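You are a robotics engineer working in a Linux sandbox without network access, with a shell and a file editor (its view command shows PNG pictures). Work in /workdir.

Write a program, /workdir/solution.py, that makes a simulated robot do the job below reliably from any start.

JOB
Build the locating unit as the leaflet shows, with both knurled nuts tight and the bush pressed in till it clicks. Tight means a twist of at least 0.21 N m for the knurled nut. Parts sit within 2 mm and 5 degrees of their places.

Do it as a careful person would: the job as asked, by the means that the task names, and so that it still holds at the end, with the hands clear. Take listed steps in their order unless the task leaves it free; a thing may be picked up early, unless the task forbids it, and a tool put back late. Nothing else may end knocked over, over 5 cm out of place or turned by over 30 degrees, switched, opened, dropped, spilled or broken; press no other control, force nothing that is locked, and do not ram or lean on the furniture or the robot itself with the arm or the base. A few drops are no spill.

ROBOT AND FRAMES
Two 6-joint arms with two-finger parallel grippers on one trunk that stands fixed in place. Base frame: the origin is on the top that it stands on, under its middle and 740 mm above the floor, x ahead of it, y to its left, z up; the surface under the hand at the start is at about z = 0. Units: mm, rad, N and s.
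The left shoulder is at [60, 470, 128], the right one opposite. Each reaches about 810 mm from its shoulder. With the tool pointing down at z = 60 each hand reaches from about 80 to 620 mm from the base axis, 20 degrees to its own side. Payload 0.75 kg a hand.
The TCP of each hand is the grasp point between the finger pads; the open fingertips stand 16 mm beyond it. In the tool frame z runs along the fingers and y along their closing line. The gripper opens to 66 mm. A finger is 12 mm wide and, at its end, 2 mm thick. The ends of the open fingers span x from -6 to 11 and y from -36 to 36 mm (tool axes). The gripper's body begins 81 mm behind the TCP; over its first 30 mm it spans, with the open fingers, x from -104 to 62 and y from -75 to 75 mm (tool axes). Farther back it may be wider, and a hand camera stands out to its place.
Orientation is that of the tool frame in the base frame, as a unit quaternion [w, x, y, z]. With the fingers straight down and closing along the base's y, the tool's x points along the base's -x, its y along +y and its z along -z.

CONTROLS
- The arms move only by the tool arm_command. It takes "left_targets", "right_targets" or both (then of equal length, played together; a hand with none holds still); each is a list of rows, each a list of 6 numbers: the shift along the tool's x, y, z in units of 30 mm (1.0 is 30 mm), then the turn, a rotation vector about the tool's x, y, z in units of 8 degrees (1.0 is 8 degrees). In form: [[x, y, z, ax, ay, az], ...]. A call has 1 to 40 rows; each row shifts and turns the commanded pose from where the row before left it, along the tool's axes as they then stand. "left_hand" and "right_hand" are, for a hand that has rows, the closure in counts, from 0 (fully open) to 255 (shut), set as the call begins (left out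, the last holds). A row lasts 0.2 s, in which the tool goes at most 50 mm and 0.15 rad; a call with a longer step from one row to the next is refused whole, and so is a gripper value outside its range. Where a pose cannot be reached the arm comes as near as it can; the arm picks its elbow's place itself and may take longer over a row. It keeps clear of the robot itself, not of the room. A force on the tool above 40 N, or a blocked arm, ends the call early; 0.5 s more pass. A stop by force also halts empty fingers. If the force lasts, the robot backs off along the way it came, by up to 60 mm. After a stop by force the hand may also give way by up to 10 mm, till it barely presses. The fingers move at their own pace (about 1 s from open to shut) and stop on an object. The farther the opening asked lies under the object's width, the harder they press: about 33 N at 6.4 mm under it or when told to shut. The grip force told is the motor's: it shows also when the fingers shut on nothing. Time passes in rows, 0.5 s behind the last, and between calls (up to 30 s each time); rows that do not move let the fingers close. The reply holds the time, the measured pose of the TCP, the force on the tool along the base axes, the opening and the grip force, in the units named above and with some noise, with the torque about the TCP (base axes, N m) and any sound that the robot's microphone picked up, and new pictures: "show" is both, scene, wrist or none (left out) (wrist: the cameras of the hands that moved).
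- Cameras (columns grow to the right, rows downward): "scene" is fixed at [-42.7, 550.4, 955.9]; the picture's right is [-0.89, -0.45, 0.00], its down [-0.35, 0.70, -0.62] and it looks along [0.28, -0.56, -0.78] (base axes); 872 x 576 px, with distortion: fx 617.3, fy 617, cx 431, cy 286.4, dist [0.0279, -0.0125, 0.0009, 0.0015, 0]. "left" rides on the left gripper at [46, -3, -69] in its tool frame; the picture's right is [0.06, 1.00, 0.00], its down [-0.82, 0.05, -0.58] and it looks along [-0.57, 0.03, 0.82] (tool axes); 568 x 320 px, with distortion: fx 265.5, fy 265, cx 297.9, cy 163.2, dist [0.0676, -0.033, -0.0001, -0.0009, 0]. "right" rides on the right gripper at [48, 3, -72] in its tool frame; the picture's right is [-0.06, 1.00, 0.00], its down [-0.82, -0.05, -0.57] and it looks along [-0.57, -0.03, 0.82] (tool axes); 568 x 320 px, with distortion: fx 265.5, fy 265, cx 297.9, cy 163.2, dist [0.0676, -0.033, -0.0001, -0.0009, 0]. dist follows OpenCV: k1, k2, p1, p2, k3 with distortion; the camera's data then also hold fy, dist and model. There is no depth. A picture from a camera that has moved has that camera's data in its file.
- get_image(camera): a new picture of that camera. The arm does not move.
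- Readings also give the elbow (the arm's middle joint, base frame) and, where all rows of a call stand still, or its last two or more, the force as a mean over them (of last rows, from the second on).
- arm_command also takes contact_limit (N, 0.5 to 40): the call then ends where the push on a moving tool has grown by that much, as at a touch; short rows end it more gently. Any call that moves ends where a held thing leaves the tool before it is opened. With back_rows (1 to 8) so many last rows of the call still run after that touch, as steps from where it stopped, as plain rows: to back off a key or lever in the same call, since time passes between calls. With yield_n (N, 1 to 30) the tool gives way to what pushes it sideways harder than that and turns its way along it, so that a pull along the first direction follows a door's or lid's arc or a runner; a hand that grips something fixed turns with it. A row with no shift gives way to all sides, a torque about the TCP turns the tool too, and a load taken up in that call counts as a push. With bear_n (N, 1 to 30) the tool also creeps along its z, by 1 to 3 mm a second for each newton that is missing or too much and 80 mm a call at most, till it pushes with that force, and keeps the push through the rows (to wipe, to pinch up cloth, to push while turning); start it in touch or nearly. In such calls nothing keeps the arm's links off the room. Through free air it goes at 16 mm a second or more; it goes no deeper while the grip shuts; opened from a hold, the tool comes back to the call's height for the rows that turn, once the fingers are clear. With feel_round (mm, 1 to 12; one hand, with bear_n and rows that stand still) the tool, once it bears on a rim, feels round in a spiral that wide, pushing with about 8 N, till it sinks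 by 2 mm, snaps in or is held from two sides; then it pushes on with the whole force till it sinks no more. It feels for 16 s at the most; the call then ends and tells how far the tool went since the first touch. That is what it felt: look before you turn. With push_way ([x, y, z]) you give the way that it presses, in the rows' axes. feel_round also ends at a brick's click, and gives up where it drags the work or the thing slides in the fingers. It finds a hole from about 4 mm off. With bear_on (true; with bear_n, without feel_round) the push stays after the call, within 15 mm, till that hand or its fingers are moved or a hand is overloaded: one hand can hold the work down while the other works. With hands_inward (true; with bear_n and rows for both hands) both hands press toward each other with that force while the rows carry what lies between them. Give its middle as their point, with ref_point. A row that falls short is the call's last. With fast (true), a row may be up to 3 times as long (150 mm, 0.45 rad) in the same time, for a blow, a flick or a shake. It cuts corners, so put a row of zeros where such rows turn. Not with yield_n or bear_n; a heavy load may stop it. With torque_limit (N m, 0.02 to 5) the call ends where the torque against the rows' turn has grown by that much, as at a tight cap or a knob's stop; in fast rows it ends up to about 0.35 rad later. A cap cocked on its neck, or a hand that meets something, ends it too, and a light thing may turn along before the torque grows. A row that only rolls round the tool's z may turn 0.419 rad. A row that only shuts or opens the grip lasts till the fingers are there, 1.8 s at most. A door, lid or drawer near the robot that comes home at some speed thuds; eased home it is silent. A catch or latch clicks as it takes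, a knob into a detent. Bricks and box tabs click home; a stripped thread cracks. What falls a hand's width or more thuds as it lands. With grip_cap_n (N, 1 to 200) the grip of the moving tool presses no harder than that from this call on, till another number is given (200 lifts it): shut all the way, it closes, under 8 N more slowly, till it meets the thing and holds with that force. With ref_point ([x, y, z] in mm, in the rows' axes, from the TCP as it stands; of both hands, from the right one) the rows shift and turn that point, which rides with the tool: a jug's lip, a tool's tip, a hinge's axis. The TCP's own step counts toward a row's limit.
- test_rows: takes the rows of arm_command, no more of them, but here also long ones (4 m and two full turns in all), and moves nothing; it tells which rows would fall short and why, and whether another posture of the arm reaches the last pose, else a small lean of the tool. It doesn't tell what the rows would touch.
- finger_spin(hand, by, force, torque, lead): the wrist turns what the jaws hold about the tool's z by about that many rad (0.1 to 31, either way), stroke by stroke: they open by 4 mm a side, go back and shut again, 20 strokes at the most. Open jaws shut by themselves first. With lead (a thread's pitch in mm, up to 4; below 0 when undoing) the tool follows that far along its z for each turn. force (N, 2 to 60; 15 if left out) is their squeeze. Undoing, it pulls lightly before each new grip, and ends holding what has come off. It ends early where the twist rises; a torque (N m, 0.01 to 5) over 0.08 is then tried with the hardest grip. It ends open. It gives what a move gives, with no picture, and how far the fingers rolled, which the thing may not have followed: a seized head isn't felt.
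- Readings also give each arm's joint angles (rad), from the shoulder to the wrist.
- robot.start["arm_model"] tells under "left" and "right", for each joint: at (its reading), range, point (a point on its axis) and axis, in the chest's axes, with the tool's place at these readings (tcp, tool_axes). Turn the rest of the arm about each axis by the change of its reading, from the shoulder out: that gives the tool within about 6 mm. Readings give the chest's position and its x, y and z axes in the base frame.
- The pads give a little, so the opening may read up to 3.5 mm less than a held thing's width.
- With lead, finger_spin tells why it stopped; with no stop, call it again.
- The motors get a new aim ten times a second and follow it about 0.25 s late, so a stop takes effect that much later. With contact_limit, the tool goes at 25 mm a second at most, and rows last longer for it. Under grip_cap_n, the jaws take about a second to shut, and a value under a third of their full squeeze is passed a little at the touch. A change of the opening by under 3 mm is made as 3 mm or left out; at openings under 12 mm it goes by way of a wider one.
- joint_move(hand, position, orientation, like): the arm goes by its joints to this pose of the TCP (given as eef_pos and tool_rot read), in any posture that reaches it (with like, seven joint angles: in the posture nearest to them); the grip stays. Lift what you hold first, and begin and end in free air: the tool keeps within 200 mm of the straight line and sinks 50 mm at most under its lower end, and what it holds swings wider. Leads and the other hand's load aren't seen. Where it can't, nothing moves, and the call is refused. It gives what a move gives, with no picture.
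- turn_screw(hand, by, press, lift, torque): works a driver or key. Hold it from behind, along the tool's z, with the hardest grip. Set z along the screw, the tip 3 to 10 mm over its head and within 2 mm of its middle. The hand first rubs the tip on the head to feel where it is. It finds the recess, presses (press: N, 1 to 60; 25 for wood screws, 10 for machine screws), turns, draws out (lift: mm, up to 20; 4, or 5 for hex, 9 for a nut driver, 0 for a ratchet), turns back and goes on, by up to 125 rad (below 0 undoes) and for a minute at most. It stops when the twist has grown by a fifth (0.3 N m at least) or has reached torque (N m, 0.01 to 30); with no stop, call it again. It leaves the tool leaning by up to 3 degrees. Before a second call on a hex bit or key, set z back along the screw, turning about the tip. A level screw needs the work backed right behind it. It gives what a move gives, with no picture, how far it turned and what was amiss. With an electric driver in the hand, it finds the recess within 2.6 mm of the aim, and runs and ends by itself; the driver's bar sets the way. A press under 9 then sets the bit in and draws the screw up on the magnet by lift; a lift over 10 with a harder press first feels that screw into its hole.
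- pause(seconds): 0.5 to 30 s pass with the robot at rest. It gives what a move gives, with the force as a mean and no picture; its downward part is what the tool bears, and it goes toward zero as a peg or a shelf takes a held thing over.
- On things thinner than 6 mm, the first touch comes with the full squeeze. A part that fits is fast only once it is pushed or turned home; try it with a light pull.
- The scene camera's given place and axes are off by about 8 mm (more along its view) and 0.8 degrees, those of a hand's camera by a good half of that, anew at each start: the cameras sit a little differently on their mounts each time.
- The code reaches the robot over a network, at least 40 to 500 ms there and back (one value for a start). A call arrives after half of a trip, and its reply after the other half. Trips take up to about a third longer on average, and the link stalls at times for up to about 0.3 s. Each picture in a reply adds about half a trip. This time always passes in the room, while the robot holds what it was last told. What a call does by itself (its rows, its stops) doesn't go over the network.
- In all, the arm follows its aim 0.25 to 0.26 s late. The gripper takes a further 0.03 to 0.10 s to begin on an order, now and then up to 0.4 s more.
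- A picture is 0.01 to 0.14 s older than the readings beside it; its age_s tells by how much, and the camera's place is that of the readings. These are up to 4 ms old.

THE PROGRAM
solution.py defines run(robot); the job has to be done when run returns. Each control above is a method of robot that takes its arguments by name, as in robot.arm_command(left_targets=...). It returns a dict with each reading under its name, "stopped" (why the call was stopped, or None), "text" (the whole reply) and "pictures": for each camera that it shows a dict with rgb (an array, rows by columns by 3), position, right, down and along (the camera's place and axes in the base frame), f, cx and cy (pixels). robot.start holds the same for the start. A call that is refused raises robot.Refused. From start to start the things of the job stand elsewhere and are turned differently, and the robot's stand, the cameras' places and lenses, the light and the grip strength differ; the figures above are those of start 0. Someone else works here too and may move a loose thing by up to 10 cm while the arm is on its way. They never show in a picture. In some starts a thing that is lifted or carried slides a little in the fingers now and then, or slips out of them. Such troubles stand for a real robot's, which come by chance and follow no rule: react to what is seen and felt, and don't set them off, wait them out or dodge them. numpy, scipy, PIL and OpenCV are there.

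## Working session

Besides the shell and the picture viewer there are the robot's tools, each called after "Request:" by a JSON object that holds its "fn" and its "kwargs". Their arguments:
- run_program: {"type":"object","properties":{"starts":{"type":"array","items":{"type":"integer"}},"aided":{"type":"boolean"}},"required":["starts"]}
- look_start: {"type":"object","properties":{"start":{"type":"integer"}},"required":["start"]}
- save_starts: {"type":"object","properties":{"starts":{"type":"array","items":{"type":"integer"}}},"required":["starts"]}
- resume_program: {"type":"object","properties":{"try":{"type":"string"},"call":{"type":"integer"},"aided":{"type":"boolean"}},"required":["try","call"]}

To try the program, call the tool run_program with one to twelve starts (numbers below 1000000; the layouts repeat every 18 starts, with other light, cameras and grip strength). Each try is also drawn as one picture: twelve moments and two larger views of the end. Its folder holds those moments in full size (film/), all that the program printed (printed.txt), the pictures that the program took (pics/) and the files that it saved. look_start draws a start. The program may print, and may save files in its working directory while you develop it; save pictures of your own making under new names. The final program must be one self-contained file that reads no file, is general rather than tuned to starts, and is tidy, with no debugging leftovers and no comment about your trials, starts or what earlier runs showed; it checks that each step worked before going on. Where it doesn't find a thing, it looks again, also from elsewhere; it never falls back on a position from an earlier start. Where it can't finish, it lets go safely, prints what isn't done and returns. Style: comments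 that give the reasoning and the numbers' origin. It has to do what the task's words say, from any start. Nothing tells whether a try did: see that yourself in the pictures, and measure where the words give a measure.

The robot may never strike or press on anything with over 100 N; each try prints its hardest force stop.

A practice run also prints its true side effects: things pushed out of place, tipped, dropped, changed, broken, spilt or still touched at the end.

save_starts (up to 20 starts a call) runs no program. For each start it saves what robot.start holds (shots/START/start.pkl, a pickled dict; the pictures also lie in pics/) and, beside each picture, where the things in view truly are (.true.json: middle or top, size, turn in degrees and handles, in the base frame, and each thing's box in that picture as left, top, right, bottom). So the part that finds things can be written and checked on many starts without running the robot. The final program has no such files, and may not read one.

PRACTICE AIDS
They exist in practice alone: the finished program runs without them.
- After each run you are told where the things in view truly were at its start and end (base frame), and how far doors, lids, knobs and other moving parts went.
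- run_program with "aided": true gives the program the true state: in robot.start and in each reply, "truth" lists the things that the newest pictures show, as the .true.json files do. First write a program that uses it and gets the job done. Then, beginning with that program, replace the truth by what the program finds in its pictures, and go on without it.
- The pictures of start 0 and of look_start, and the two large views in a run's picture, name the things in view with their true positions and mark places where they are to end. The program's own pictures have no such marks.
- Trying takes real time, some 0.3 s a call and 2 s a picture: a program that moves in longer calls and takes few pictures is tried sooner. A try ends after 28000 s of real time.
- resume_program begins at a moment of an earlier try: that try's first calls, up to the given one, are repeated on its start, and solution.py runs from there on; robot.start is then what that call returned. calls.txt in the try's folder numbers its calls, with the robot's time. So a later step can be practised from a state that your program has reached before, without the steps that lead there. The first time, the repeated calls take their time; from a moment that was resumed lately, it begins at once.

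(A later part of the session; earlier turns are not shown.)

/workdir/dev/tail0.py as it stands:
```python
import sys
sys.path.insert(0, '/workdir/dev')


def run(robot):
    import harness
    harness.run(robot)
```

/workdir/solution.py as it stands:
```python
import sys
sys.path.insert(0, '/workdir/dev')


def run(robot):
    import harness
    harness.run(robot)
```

View /workdir/tmp/a.png

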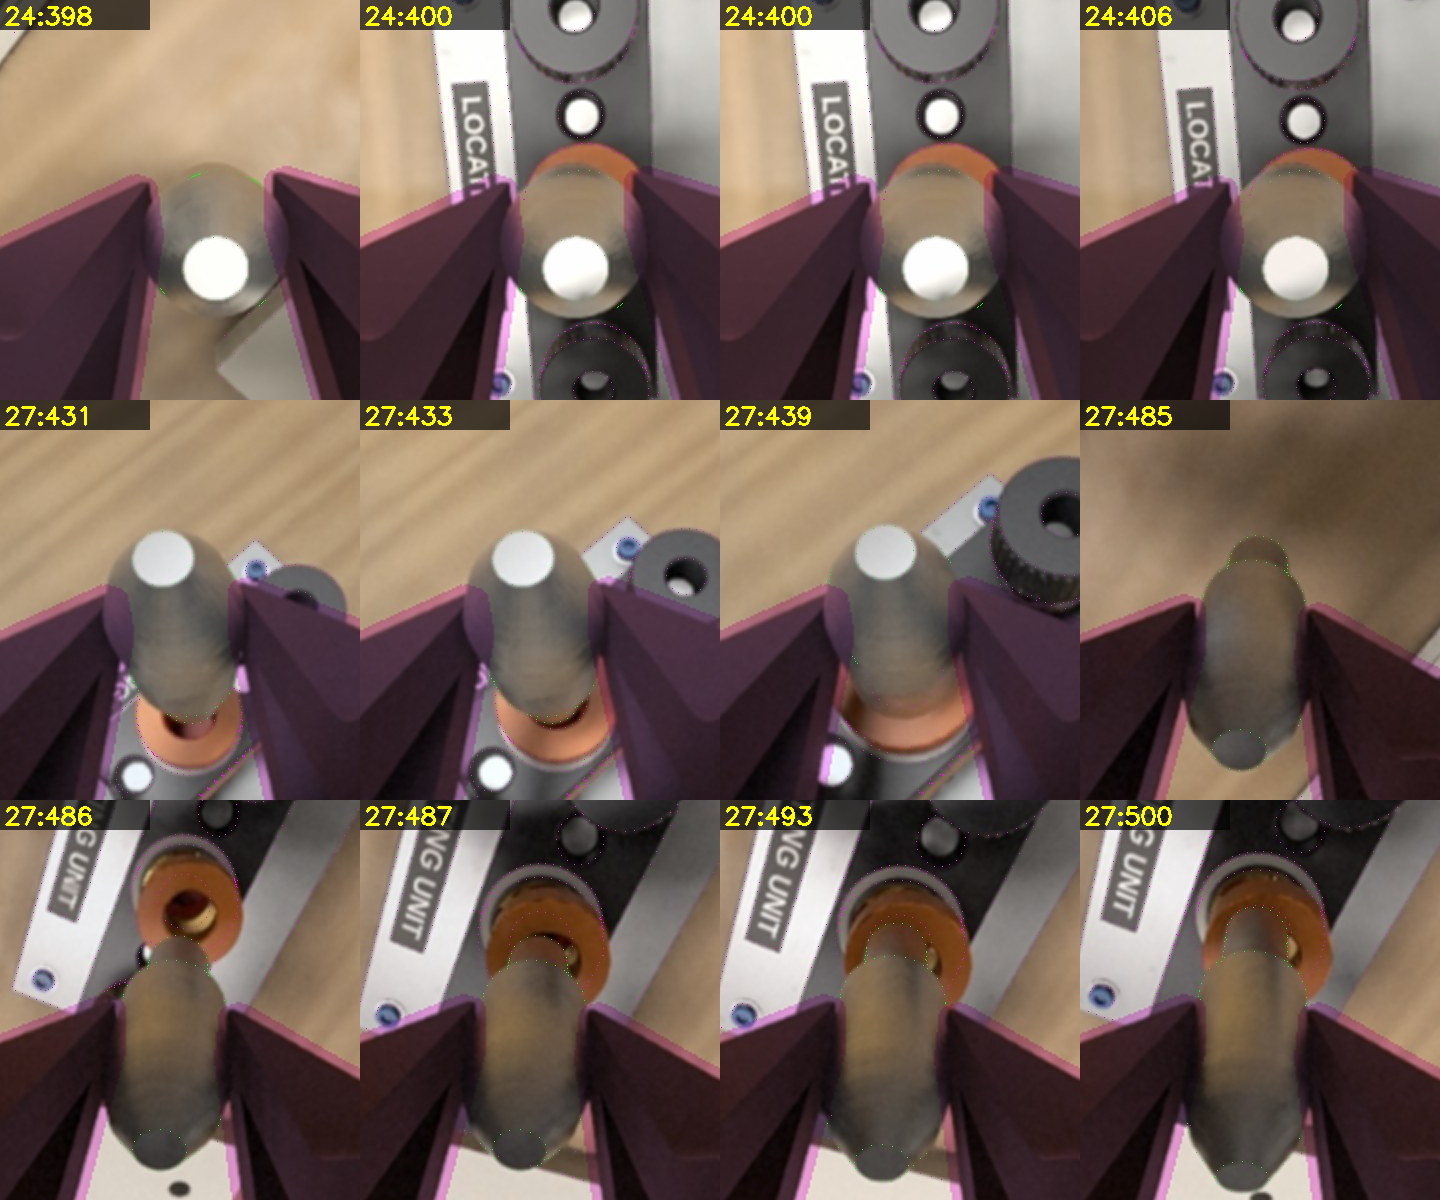

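```bash
cd /workdir; wc -l src/*.py; cat build.sh; cat dev/cfg.py
```

```text
   112 src/a_geometry.py
   209 src/b_shapes.py
   203 src/c_vision.py
   312 src/d_world.py
   300 src/e_arm.py
   159 src/f_plan.py
   583 src/g_job.py
  1878 total
#!/bin/bash
# build.sh: joins src/*.py into dev/S.py and (without the "# dbg" lines) solution.py; "build.sh dev" puts the dev harness into solution.py instead
cd /workdir; cat src/[a-z]_*.py > dev/S.py
grep -v '# dbg$' dev/S.py > dev/clean.py
if [ -n "$1" ]; then cp dev/tail0.py solution.py; else cp dev/clean.py solution.py; fi
python -c "import ast;ast.parse(open('dev/S.py').read());ast.parse(open('dev/clean.py').read())"
import S, numpy as np, traceback
RESUME=None   # path of a checkpoint
UPTO=99
def DROPS(start): return 0.25 if start%18 in (0,4,7,8,12,13) else 0    # chance of a forced drop in a carry
def install(H):
    do=S.Job.do
    def _do(s,step):
        H.checkpoint(step.kind); do(s,step)
        t=min(H.truth_of(step.kind),key=lambda t:np.linalg.norm(np.array(t[0][:2])-step.part.pose[:2,3]),default=None)
        H.print('   TRUTH',step.kind,t,'seat',s.seat(step)[:3,3].round(1))
    S.Job.do=_do
class Dropper:
    """opens the fingers at a random row of a carry"""
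    def __init__(s,H,robot,p): s.H,s.r,s.p,s.rng=H,robot,p,np.random.default_rng(H.G['start']); s.start,s.Refused=robot.start,robot.Refused
    def __getattr__(s,n): return getattr(s.r,n)
    def __reduce__(s): return (type(None),())
    def arm_command(s,**k):
        h='left' if 'left_targets' in k else 'right'; job=s.H.G['job']; arm=job.arms[h=='right']; rows=k[h+'_targets']
        if arm.held and len(rows)>17 and k['show']=='wrist' and s.rng.random()<s.p:
            n=int(s.rng.integers(2,len(rows)-3)); s.r.arm_command(**{h+'_targets':rows[:n]},show='none')
            s.r.arm_command(**{h+'_targets':rows[n:n+2],h+'_hand':int(max(0,255*(1-(arm.width+7)/66.4)))},show='none')
            r=s.r.arm_command(**{h+'_targets':[[0]*6],h+'_hand':255},show='wrist')
            s.H.print('FORCED DROP',arm.held.kind,'row',n,'of',len(rows),'at',r[h+'_eef_pos'],s.H.truth_of(arm.held.kind))
            return dict(r,stopped='forced drop')
        return s.r.arm_command(**k)
def main(H,robot):
    if DROPS(H.G['start']): robot=Dropper(H,robot,DROPS(H.G['start']))
    job=H.restore(RESUME,robot) if RESUME else S.Job(robot)
    try:
        if RESUME: H.G['n']=int(RESUME.split('/')[-1][:-4])
        else: job.prepare(); H.report(job,H.G['start']); H.print('prepared at %.0f s'%H.G['t'],job.missing(S.WANTED))
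        for step in job.steps[:UPTO]:
            if not step.done: job.do(step)
        H.checkpoint('end'); H.print('ALL DONE at %.0f s'%H.G['t'])
    except (S.Trouble,S.Stuck) as e: H.print('STOPPED',e)
    job.leave()
```

```bash
cd /workdir; cat src/g_job.py
```

```text
# ---------------------------------------------------------------------------------------------- finding things

WANTED = {kind: 2 if kind in ('nut', 'washer', 'dowel') else 1 for kind in LANDMARKS + PARTS}
# The cells that a hand can reach, leaning by up to 65 degrees; behind the arms' feet the top ends.
REACH = np.min([np.linalg.norm((CELLS - SHOULDER[hand])[..., :2], axis=2) for hand in HANDS], axis=0)
WORK_AREA = (REACH > 120) & (REACH < 700) & (CELLS[..., 0] > np.where(abs(CELLS[..., 1]) < 400, -60, 100))


class Bench:
    """Both arms and what is known of the top in front of them."""

    def __init__(self, robot):
        self.world = World()
        self.arms = [Arm(robot, self.world, hand) for hand in HANDS]
        self.last_seen = {}

    @property
    def base(self):
        return self.world.all('base')[0]

    def use(self, arm):
        """One arm works at a time, with the other out of its way."""
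        for other in self.arms:
            if other is not arm:
                other.park()
        return arm

    def missing(self, kinds):
        return [kind for kind in kinds if len(self.world.all(kind)) < WANTED[kind]]

    def lose(self, part):
        self.last_seen[part.kind] = part.pose[:3, 3]
        self.world.drop(part)

    def view_from(self, arm, tools):
        """A view from the first of these poses that the arm can get to; or None."""
        for tool in itertools.islice(tools, 3):
            try:
                return self.use(arm).travel(tool, opening=66, look=True)
            except Trouble:
                for each in self.arms:
                    each.regain_track()
        return None

    def views_of(self, place, distance, tilt, turns, leeway=40):
        """Views of a place, taken as they are asked for: one for each turn of the nearer hand, then of the other."""
        for arm in sorted(self.arms, key=lambda arm: np.linalg.norm(SHOULDER[arm.hand] - place) + 0.2 * np.linalg.norm(arm.aim[:3, 3] - place)):
            for turn in turns:
                view = self.view_from(arm, arm.viewpoints(place, distance, tilt, turn, leeway))
                if view:
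                    self.orient(view)
                    yield view

    def orient(self, view):
        """Corrects the arm's errors on the things that stand fast. Tells whether it saw one."""
        found = [self.world.track(view, landmark) for landmark in self.world.all('base') + self.world.all('board')]
        self.world.note_bare_top(view)
        return any(found)

    def discover(self, view, kinds, astray=False):
        for kind in kinds:
            while self.missing([kind]) and (find := self.world.search(view, kind, astray)):
                self.world.enter(kind, *find)
                t, m = self.world.all(kind)[-1], find[0]  # dbg
                print(f'    found {kind} {t.pose[:3, 3].round()} up {t.shape.own[2, 2]:.1f} aslant {find[2] is ASLANT} q {m.quality:.2f} r {m.rims:.2f} c {m.colour:.2f} seen {m.seen:.2f} d {m.pose[2, 3]:.0f}')  # dbg

    def overlook(self):
        """Finds the big things from a height that clears the leaflet, wherever it stands."""
        for (swing, radius), arm in itertools.product(((50, 380), (30, 380), (65, 340), (45, 460), (10, 320), (40, 240)), self.arms[::-1]):
            if not self.missing(LANDMARKS):
                break
            turn = rot_z(swing * DEG * (1 if arm.hand == 'right' else -1))
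            tool = pose(SHOULDER[arm.hand] + turn @ (radius, 0, 210), turn @ rot_y(-12 * DEG) @ DOWN)
            view = self.view_from(arm, [tool])
            if view:
                arm.find_fingers(view)
                self.orient(view)
                self.discover(view, LANDMARKS)

    def calibrate(self, arm):
        """Finds the arm's errors from views of the base, or else of the board, and its camera's mount from its fingers."""
        seen = 0
        for landmark in self.world.all('base') + self.world.all('board'):
            for distance, tilt, turn in ((300, 15, 0), (250, 30, -65), (230, 5, -130), (230, 20, 0), (250, 30, 65), (230, 5, 130), (260, 15, -20)):
                view = self.view_from(arm, arm.viewpoints(landmark.pose[:3, 3] + (0, 0, BASE_TOP), distance, tilt, turn, 20))
                if view:
                    arm.find_fingers(view)
                    seen += self.orient(view)
            if seen >= 4:
                return

    def survey(self, kinds, near, turn, astray):
        """Looks where these kinds can be, first near a place, until none is missing or all has been seen."""
        cells = CELLS.reshape(-1, 3)
        fitting = np.any([list(map(bool, self.world.postures(kind, cells[:, :2], astray))) for kind in kinds], axis=0)
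        unseen, weight = WORK_AREA & fitting.reshape(WORK_AREA.shape), np.exp(-np.linalg.norm(CELLS - near, axis=2) / 250)
        views = 0
        while self.missing(kinds) and unseen.any() and views < 25:
            farthest = min(450, *map(sight, self.missing(kinds)))
            place = cells[(cv2.GaussianBlur(unseen * weight, (0, 0), 3) * unseen).argmax()]
            unseen &= np.linalg.norm(CELLS - place, axis=2) > 65
            for view in itertools.islice(self.views_of(place + (0, 0, 20), 0.68 * farthest, 20, [turn], 160), 1):
                self.world.review(view)
                self.discover(view, kinds, astray)
                unseen &= ~self.world.shown(view, farthest)
                views += 1

    def confirm(self, kinds):
        """Looks from other sides at the parts that were seen only once."""
        for part in self.world.loose(kinds):
            views = self.views_of(apply(part.pose, part.shape.skin.mean(0)), 210, 30, (70, -70))
            while part.credit == 1 and (view := next(views, None)):
                self.world.review(view)

    def find(self, kinds, near, astray=False):
        """Searches in rounds, each from another side; the later ones also take parts that aren't where they are kept."""
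        for turn, anywhere in ((0, astray), (80, astray), (-80, True), (140, True)):
            self.survey(kinds, near, turn, anywhere)
            self.confirm([kind for kind in kinds if kind in PARTS])

    def prepare(self):
        """Calibrates both arms and finds everything, so that no hand comes low near something unknown."""
        for arm in self.arms:
            arm.regain_track()
            arm.follow(arm.upright_path(arm.aim, 330))
        self.overlook()
        self.find(['base', 'board'], np.array([300, 0, 0]))
        if self.missing(['base', 'board']):
            raise Stuck('the base plate and the parts board were not both found')
        for arm in self.arms:
            self.calibrate(arm)
        self.find(ON_BOARD, self.world.all('board')[0].pose[:3, 3])
        self.find([kind for kind in PARTS if kind not in ON_BOARD], self.base.pose[:3, 3])


# ---------------------------------------------------------------------------------------------- the job

# How well a part's pose in the hand is known before a picture of it.
IN_HAND = np.array([0.8, 0.4, 0.8, 0.6 * DEG, 0.8 * DEG, 0.6 * DEG])
# A nut starts on the thread 9 mm over its seat and goes down by 1.5 mm a turn. By the count of its turns it meets the
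# washer with 0.2 to 0.4 mm to go; LAST_TURN leaves a margin on that.
THREAD, PITCH, LAST_TURN = 9.0, 1.5, 1.1
# Twists as read, which is with some 0.06 N m of friction. Over SEATED the nut bears on its washer. It is turned to the
# higher of TIGHT; the lower, still well over the 0.21 N m asked, will do where the fingers slip first.
SEATED, TIGHT = 0.16, (0.33, 0.38)
# The fingers open this wide round a nut, so as not to turn it back, though the hand wanders by some mm as it rolls.
ROUND_NUT = 50


class Step:
    """A part's seat in the base's frame, and the heights of its underside where it first and last can catch."""

    def __init__(self, kind, y, seat, entry, snag=None):
        self.kind, self.entry, self.part, self.done = kind, entry, None, False
        self.seat = pose((0, y, seat), rot_z(np.pi / 2))
        # A held part's height is known to some 3 mm; halfway down from its last snag it is surely past it.
        self.inside = seat + np.clip(((snag or entry) - seat) / 2, 3.5, 8)
        self.rise = 0.0    # of a nut: how far it has yet to go


def leaflet_steps(side):
    """The leaflet's order; the green shim is spare. Of each pair, the one on the given side comes first."""
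    plates = (('riser', 24), ('blue shim', 54), ('red shim', 59), ('retainer', 62))
    return ([Step('dowel', y * DOWEL_Y, 4, BASE_TOP) for y in (side, -side)]
            + [Step(kind, 0, seat, STUD_TOP, 69) for kind, seat in plates]
            + [Step('washer', y * STUD_Y, 76, STUD_TOP) for y in (side, -side)]
            + [Step('nut', y * STUD_Y, 80, STUD_TOP) for y in (side, -side)]
            + [Step('bush', 0, 63, 76), Step('ring', 0, 80, 80), Step('pin', 0, 65, 92, 80)])


class Job(Bench):
    def __init__(self, robot):
        super().__init__(robot)
        self.steps = leaflet_steps(1)

    def prepare(self):
        """Pairs are begun on the side away from the parts board, so that no part is carried over its twin."""
        super().prepare()
        self.steps = leaflet_steps(1 if apply(inverse(self.base.pose), self.world.all('board')[0].pose[:3, 3])[1] < 0 else -1)

    def seat(self, step):
        """Where a part belongs. The last three line up with the retainer, which has some play on the dowels."""
        retainers = [each.part for each in self.steps if each.done and each.kind == 'retainer']
        shift = retainers[0].local[:2, 3] if step.kind in ('bush', 'ring', 'pin') else (0, 0)
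        return self.base.pose @ pose((*shift, 0)) @ step.seat

    def orient_on_unit(self, view):
        for thing in [self.base] + [step.part for step in self.steps if step.done][-4:]:
            self.world.track(view, thing)

    # ---- taking and setting down

    def take(self, part, plan):
        """Picks a part up, with two close looks at it on the way, as someone may have moved it."""
        arm, grip = self.use(plan.arm), plan.grip
        frame = part.shape.own @ pose(rotation=rot_z(plan.take_turn))
        hold = frame @ grip.tool(plan.lean)
        arm.tried.append(part.pose @ hold)
        for height in (90, 40):
            target = arm.within_reach(raised(part.pose @ hold, height))
            view = arm.travel(target, opening=grip.opening, look=True) if height == 90 else arm.approach(target, look=True)
            self.world.fade(part, 1, spread(1, 0, 0, 1))
            if not self.world.track(view, part):
                self.lose(part)
                raise Trouble('it is not where it was')
        arm.learn()
        arm.approach(raised(part.pose @ hold, 25), beyond=17)
        arm.learn()
        arm.glide(part.pose @ hold)
        arm.follow([], opening=0)
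        arm.follow([])
        arm.grip = grip
        if not arm.holding:
            self.lose(part)
            arm.follow([], opening=min(max(arm.width + 8, grip.opening), 66))
            raise Trouble('the fingers have not closed on it')
        # The fingers have centred the part and squared it to themselves; along them it is where it was.
        meant = inverse(grip.tool(plan.lean))
        slip = between(meant, inverse(arm.tool.pose) @ part.pose @ frame) * (1, 0, 1, 0, 1, 0)
        self.world.put(part, moved(meant, slip), np.zeros(6), arm.tool)
        self.world.fade(part, 1, IN_HAND, grip.pinch)
        arm.held, arm.bias, part.shape = part, np.zeros(6), SHAPES[part.kind]
        arm.glide(raised(arm.aim, 25))
        self.check_hold(arm, arm.glide(arm.within_reach(raised(arm.aim, 20)), 8, look=True))

    def check_hold(self, arm, view):
        if not arm.holding:
            raise Trouble('it has slipped out')
        self.world.track_held(view, arm.held, arm.grip.pinch)

    @staticmethod
    def tool_for(arm, place):
        """The tool's pose that brings the held part to a place."""
        return place @ inverse(arm.held.local)

    def set_down(self, arm, place):
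        """Puts the held part on the top. One that is laid on its side may roll, so it has to be found again."""
        part = arm.held
        self.check_hold(arm, arm.travel(arm.within_reach(raised(self.tool_for(arm, place), 30)), look=True))
        arm.approach(raised(self.tool_for(arm, place), 8))
        arm.learn()
        arm.glide(raised(self.tool_for(arm, place), -1.5), 2)
        arm.follow([], opening=arm.grip.width + 12)
        arm.held = None
        self.world.put(part, pose((*part.pose[:2, 3], 0), rot_z(heading(part.pose[:3, 0]))), spread(2, 0.3, 0.2, 3))
        if place[2, 2] < 0.9:
            self.lose(part)
        arm.glide(arm.within_reach(raised(arm.aim, 40)), 6)

    def put_aside(self, arm):
        """Sets the held part down on a free spot, upright if the hand can do that."""
        part, solids = arm.held, self.world.solids(without=[arm.held])
        ways = [shape.own @ pose(rotation=rot_z(turn)) for shape in [part.shape] + TOPPLED.get(part.kind, []) for turn in (0, np.pi)]
        turns = heading(part.pose[:3, 0]) + np.array([0, 30, -30, 60, -60, 90]) * DEG
        for way, spot, turn in itertools.product(ways, free_spots(self.world, part, arm.aim[:3, 3])[:150], turns):
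            place = pose(spot, rot_z(turn)) @ way
            tool = self.tool_for(arm, place)
            if (min(ease(arm.hand, arm.reading_for(raised(tool, up))) for up in (0, 45)) > 0.1
                    and arm.room(raised(tool, 5), arm.width + PLAY, solids) > 1):
                return self.set_down(arm, place)
        raise Trouble(f'there is no room to set the {part.kind} down')

    @staticmethod
    def withdraw(arm, opening, **options):
        """Opens the hand and lifts it into free air."""
        if opening:
            arm.follow([], opening=opening)
        view = arm.glide(arm.within_reach(raised(arm.aim, 35)), 5, **options)
        arm.regain_track()
        return view

    # ---- putting a part in

    def watch(self, arm, view):
        """Measures the held part and the unit in one view."""
        self.check_hold(arm, view)
        self.orient_on_unit(view)

    def insert(self, arm, step, turn):
        """Lines the held part up over its seat and lowers it in."""
        part, level = arm.held, step.seat[2, 3]

        def seat(height):
            return self.tool_for(arm, raised(self.seat(step), height - level) @ pose(rotation=rot_z(turn)))

        self.watch(arm, arm.travel(arm.within_reach(seat(step.entry + 35)), look=True))
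        arm.learn()
        arm.tried.append(seat(level))
        for _ in range(4):
            # Each move ends about a millimetre off by chance; the chamfers take up to 1.5 mm.
            for allowed in (0.7, 0.9, 1.1, 1.3, 1.5):
                self.watch(arm, arm.approach(seat(step.entry + 5), look=True))
                arm.learn()
                miss = between(seat(step.entry + 5) @ part.local, part.pose)
                print(f'    over the seat, off by {miss[:3].round(2)} mm {(miss[3:] / DEG).round(2)} deg')  # dbg
< truncated lines 296-300 >
... 0.8 and last < step.entry:
                last += 0.5
            # The arm is soft, so a part that catches shows as the hand staying behind.
            for height in [*np.arange(step.entry - 5, last + 3, -10), last]:
                arm.glide(seat(height))
                print(f'    lowered to {height:.1f}, lag {part.pose[2, 3] - height:.2f}, off {between(seat(height) @ part.local, part.pose)[:2].round(2)}', arm.reply[arm.hand + '_contact_force'])  # dbg
                for radius in (1.5, 2.5):
                    if part.pose[2, 3] > max(height + 3.5, step.inside):
                        self.wiggle(arm, radius)
                        print(f'    wiggled, lag {part.pose[2, 3] - height:.2f}')  # dbg
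                if part.pose[2, 3] > max(height + 5, step.inside):
                    break
            self.watch(arm, arm.look())
            miss = between(self.seat(step) @ pose(rotation=rot_z(turn)), part.pose)
            print(f'    end: part at {miss.round(3)}')  # dbg
            # Nothing guides the ring; any other part that is this low is on its stud or in its hole.
            if miss[2] + level < max(last + 5, step.inside) and np.linalg.norm(miss[:2]) < (1.5 if step.kind == 'ring' else 3.5):
                return
            arm.glide(seat(step.entry + 12))
        raise Trouble('it does not go in')

    @staticmethod
    def wiggle(arm, radius):
        """Circles the tool while it bears lightly, so that the part's chamfer finds the hole."""
        centre = arm.aim
        poses = [pose(radius * np.array([np.cos(a), np.sin(a), 0])) @ centre for a in np.arange(9) * np.pi / 4]
        arm.follow([arm.reading_for(each) for each in poses + [centre]])

    def leave_on_unit(self, arm, step):
        step.part, arm.held = arm.held, None
        step.rise = THREAD if step.kind == 'nut' else 0.0
        self.world.put(step.part, raised(step.seat, step.rise), spread(0.5, 1, 1, 0.5), self.base)

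    def rise_of(self, step, view):
        """How high a part sits over its seat: 0 once a view shows it down, and None if it isn't there at all."""
        part, depth, hanging = step.part, step.entry - step.seat[2, 3], []
        for view in itertools.chain([view] if view else [], self.views_of(self.seat(step)[:3, 3] + (0, 0, depth / 2), 175, 35, (60, -60))):
            self.orient_on_unit(view)
            found = []
            for rise in np.arange(0, depth + 6, 6):
                self.world.put(part, raised(step.seat, rise), spread(0.6, 3, 2, 0.7), self.base)
                match = self.world.match(view, part)
                if match.convincing:
                    found.append((match.merit + 0.1 * (rise == 0), view.camera.pose @ match.pose))
            if found:
                where = max(found, key=lambda entry: entry[0])[1]
                miss = between(self.seat(step), where)
                print('    seated at', miss[:3].round(2), (miss[3:] / DEG).round(1))  # dbg
                # One view tells the height to some 2 mm, while a part that has caught hangs 6 mm high or more.
                if miss[2] < 4 and np.linalg.norm(miss[3:5]) < 4 * DEG:
                    self.world.put(part, step.seat, spread(0.4, 1.5 if step.kind == 'bush' else 0.2, 1 if step.kind == 'dowel' else 0.3, 0.5), self.base)
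                    self.world.track(view, part)
                    return 0.0
                hanging.append(inverse(self.base.pose) @ where)
            else:  # dbg
                print('    not seen on its seat')  # dbg
            if len(hanging) == 2:
                self.world.put(part, hanging[1], spread(1, 2, 2, 1), self.base)
                return max(hanging[1][2, 3] - step.seat[2, 3], 4)
        self.world.put(part, step.seat, spread(0.5, 1, 1, 0.5), self.base)
        return None

    def check_seat(self, step, view=None, allowed=0.0):
        """Makes sure that a part has gone down. One that hangs too high counts as loose again."""
        part, rise = step.part, self.rise_of(step, view)
        if rise is not None and rise <= allowed:
            return rise
        step.part = None
        if rise is None:
            self.lose(part)
            raise Trouble('it is not on its seat')
        self.world.put(part, part.pose, spread(1, 2, 2, 1))
        raise Trouble('it has not gone down')

    # ---- work on a part that is in

    def best_tool(self, step, hold, roll):
        """An arm and its pose for work on a seated part, given the tool's pose on it."""
        solids, options = self.world.solids(without=[step.part]), []
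        leans = [0] if step.kind == 'nut' else np.arange(0, 31, 3) * DEG
        for arm, lean, turn in itertools.product(self.arms, leans, np.arange(0, 360, 10) * DEG):
            out = heading(self.seat(step)[:2, 3] - SHOULDER[arm.hand][:2])
            tool = pose(self.seat(step)[:3, 3], rot_z(out) @ rot_y(-lean) @ rot_z(turn)) @ hold
            readings = np.array([arm.reading_for(raised(tool, up)) for up in (0, 26)])
            margin = ease(arm.hand, readings).min()
            if margin > 0:
                away = np.linalg.norm(arm.aim[:3, 3] - tool[:3, 3]) > 150
                cost = lean / (3 * DEG) + abs(readings[0, 5] - roll) + 2 * away + 4 * max(0, 0.25 - margin)
                options.append((cost + 15 * max(0, BENT + 0.1 - readings[0, 2]), arm, tool))
        for _, arm, tool in sorted(options, key=lambda option: option[0]):
            if arm.room(raised(tool, 3), ROUND_NUT if step.kind == 'nut' else 19, solids) > 2:
                return self.use(arm), tool
        raise Trouble('no hand reaches it on the unit')

    @staticmethod
    def come_over(arm, tool, opening):
        """Brings the open hand down on a pose, from wherever it is."""
        if np.linalg.norm(arm.aim[:2, 3] - tool[:2, 3]) > 6 or abs(arm.reading_for(tool) - arm.goal).max() > 0.4:
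            arm.travel(arm.within_reach(raised(tool, 35)), opening=opening)
        arm.approach(raised(tool, 5), opening=opening)
        arm.learn()

    @staticmethod
    def spin(arm, step):
        """One stroke on a nut, with the full grip, as it works its way out of a light one. Tells whether it is tight."""
        start, free = arm.joints.reading[5], (step.rise - LAST_TURN) * 2 * np.pi / PITCH
        if free > 0.3:
            with suppress(Trouble):
                arm.roll(min(start + free, STROKE), wait=2, opening=0, torque_limit=0.15)
        else:
            arm.follow([], opening=0)
        # On the washer the twist grows by 1 N m a radian, and from about 0.4 N m on the fingers roll off the nut.
        # A stop on torque comes too late for that, so the twist is read after each small turn.
        twists, bearing = [0, arm.twist], 0
        while arm.goal[5] < STROKE + (0.1 if bearing else -0.01) and bearing < 7 and np.mean(twists[-2:]) < TIGHT[1]:
            if arm.width < GRIPS['nut'][0] - 3.5:
                break
            arm.roll(arm.goal[5] + (0.05 if bearing or twists[-1] > SEATED else 0.14), wait=0)
            twists.append(arm.twist)
            bearing += bearing > 0 or np.mean(twists[-2:]) > SEATED + 0.06
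            print(f'    twist {arm.twist:.2f} q6 {arm.joints.reading[5]:.3f} w {arm.width}')  # dbg
        turned = (arm.joints.reading[5] - start) / (2 * np.pi)
        step.rise = 0 if max(twists) > SEATED + 0.06 else max(step.rise - turned * PITCH, 0)
        print(f'    spun: twist {arm.twist:.2f} q6 {arm.joints.reading[5]:.2f} w {arm.width} rise {step.rise:.2f}')  # dbg
        if arm.width < GRIPS['nut'][0] - 6:
            raise Trouble('the fingers have lost it')
        return np.convolve(twists, (0.5, 0.5)).max() > TIGHT[0]

    def regrip(self, arm, step):
        """Opens on a nut, rolls back and looks at it. Tells whether the hand is still well placed for a stroke."""
        arm.relax(self.seat(step) @ self.nut_hold(step))
        view = arm.roll(-STROKE, wait=3, opening=ROUND_NUT, look=True)
        arm.learn()
        self.orient_on_unit(view)
        self.world.put(step.part, raised(step.seat, step.rise), spread(0.4, 2.5, 0.7, 0.5), self.base)
        # A nut that is plainly higher than its turns suggest has been late to take on the thread.
        found = self.world.match(view, step.part).convincing  # dbg
        if self.world.track(view, step.part) and between(step.seat, step.part.local)[2] > step.rise + 3:
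            step.rise = between(step.seat, step.part.local)[2] - 2
        miss = between(arm.tool.pose, self.seat(step) @ self.nut_hold(step))
        print(f'    stroke: found {found} nut at {between(step.seat, step.part.local).round(2)} tool miss {miss[:3].round(1)}')  # dbg
        return np.linalg.norm(miss[:2]) < 5 and abs(miss[2]) < 4.5

    @staticmethod
    def nut_hold(step):
        """The fingertips end 4 mm over the nut's foot, so that the pads cover its knurl."""
        return pose((0, 0, step.rise + 20), DOWN)

    def tighten(self, step, arm):
        """Screws a nut down, stroke by stroke; an arm that has just put it on makes the first."""
        for _ in range(14):
            if not arm:
                arm, tool = self.best_tool(step, self.nut_hold(step), -STROKE)
                self.come_over(arm, tool, ROUND_NUT)
                arm.glide(tool)
                arm.relax(tool)
            if self.spin(arm, step):
                # The twist has shown that it is there, whether or not a view does.
                if self.rise_of(step, self.withdraw(arm, ROUND_NUT, look=True)):
                    raise Trouble('it has got tight over its seat')
                return
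            if not arm.on_track:
                self.withdraw(arm, ROUND_NUT)
                arm = None
            elif not self.regrip(arm, step):
                arm = None
        raise Trouble('it does not get tight')

    @property
    def clicked(self):
        return any(sound in arm.heard for arm in self.arms for sound in ('snap', 'click'))

    def press(self, step):
        """Presses on the bush's flange with the tips of the fingers until it snaps in, which takes some 26 N."""
        # Each 3 mm past the touch add some 4 N. Should friction in the reading bring the robot's force stop too
        # early, longer strides carry a little past it.
        for stride in (3, 9, 18):
            if self.clicked:
                return
            arm, tool = self.best_tool(step, pose((0, 0, 17), DOWN) @ pose((-3, 0, -15.5)), 0)
            self.come_over(arm, raised(tool, 6), 19.5)
            with suppress(Trouble):
                for depth in range(0, 40, stride):
                    arm.glide(raised(tool, -depth), stride / 2 if depth else 2)
                    print('    press', depth, (arm.tool.pose[:3, 3] - tool[:3, 3]).round(2), arm.reply[arm.hand + '_contact_force'], arm.heard)  # dbg
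                    if self.clicked:
                        break
                arm.glide(raised(tool, 10), 5)
            self.withdraw(arm, None)
        if not self.clicked:
            raise Trouble('it has not clicked')

    # ---- the steps

    def fetch(self, step):
        """Brings a part to its seat and gives the arm that holds it there; or None if it was set down on the way."""
        if self.missing([step.kind]):
            self.find([step.kind], self.last_seen.get(step.kind, self.base.pose[:3, 3]), astray=True)
        if self.missing([step.kind]):
            raise Stuck(f'a {step.kind} was not found')
        place, depth = self.seat(step), step.entry - step.seat[2, 3]
        # Where a dropped part leaves the fingers no room, they may graze what is beside it; the arm is soft.
        for least_room in (3, 0, -3):
            plans = {part: plan_for(self.world, self.arms, part, place, depth, least_room) for part in self.world.loose([step.kind])}
            part, plan = min(plans.items(), key=lambda entry: entry[1].cost)
            if plan.arm:
                break
        else:
            self.lose(part)
            raise Trouble('no hand can take it as it seems to lie')
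        print(f'  {step.kind}: {plan.arm.hand} arm, lean {plan.lean / DEG:.0f}, cost {plan.cost:.1f}, shift {plan.grip.pinch[0, 3]}', '' if plan.place is place else 'by way of the top')  # dbg
        self.take(part, plan)
        if plan.place is not place:
            return self.set_down(plan.arm, plan.place @ pose(rotation=rot_z(plan.put_turn)))
        self.insert(plan.arm, step, plan.put_turn)
        self.leave_on_unit(plan.arm, step)
        return plan.arm

    def finish(self, step, arm):
        """Checks a part that has been put in, and tightens or presses it. The arm, if any, still holds it."""
        if step.kind == 'nut':
            if not arm:
                step.rise = max(self.check_seat(step, allowed=THREAD + 3) - 2, 0)
            self.tighten(step, arm)
        else:
            self.check_seat(step, arm and self.withdraw(arm, arm.grip.width + 12, look=True))
        if step.kind == 'bush':
            self.press(step)
        step.done = True

    def recover(self, step=None):
        """After trouble, brings each hand into free air with nothing in it."""
        for arm in self.arms:
            if arm.held and not arm.holding:
                # What slips out over its seat may well have dropped into it.
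                if step and np.linalg.norm((arm.held.pose - self.seat(step))[:2, 3]) < 8:
                    self.leave_on_unit(arm, step)
                else:
                    self.lose(arm.held)
                    arm.held = None
            if arm.aim[2, 3] < 160 or not arm.on_track:
                self.withdraw(arm, None if arm.held else min(arm.width + 10, 66))
            if arm.held:
                self.put_aside(arm)

    def do(self, step):
        troubled = False
        for arm in self.arms:
            arm.tried = []
        for _ in range(12):
            try:
                if troubled:
                    self.recover(step)
                troubled = False
                arm = None if step.part else self.fetch(step)
                if step.part:
                    return self.finish(step, arm)
            except Trouble as trouble:
                print(f'{step.kind}: {trouble}')
                troubled = True
        raise Stuck(f'the {step.kind} could not be fitted')

    def leave(self):
        """Sets down what is held and takes both hands out of the way."""
        for _ in range(3):
            try:
                self.recover()
                for arm in self.arms:
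                    arm.park()
                return
            except Trouble as trouble:
                print(f'Clearing the hands: {trouble}')


def run(robot):
    job = Job(robot)
    try:
        job.prepare()
        for step in job.steps:
            job.do(step)
        print('The locating unit is built.')
    except (Trouble, Stuck) as reason:
        print(f'Stopped, as {reason}. Not done:', ', '.join(step.kind for step in job.steps if not step.done))
    job.leave()
```

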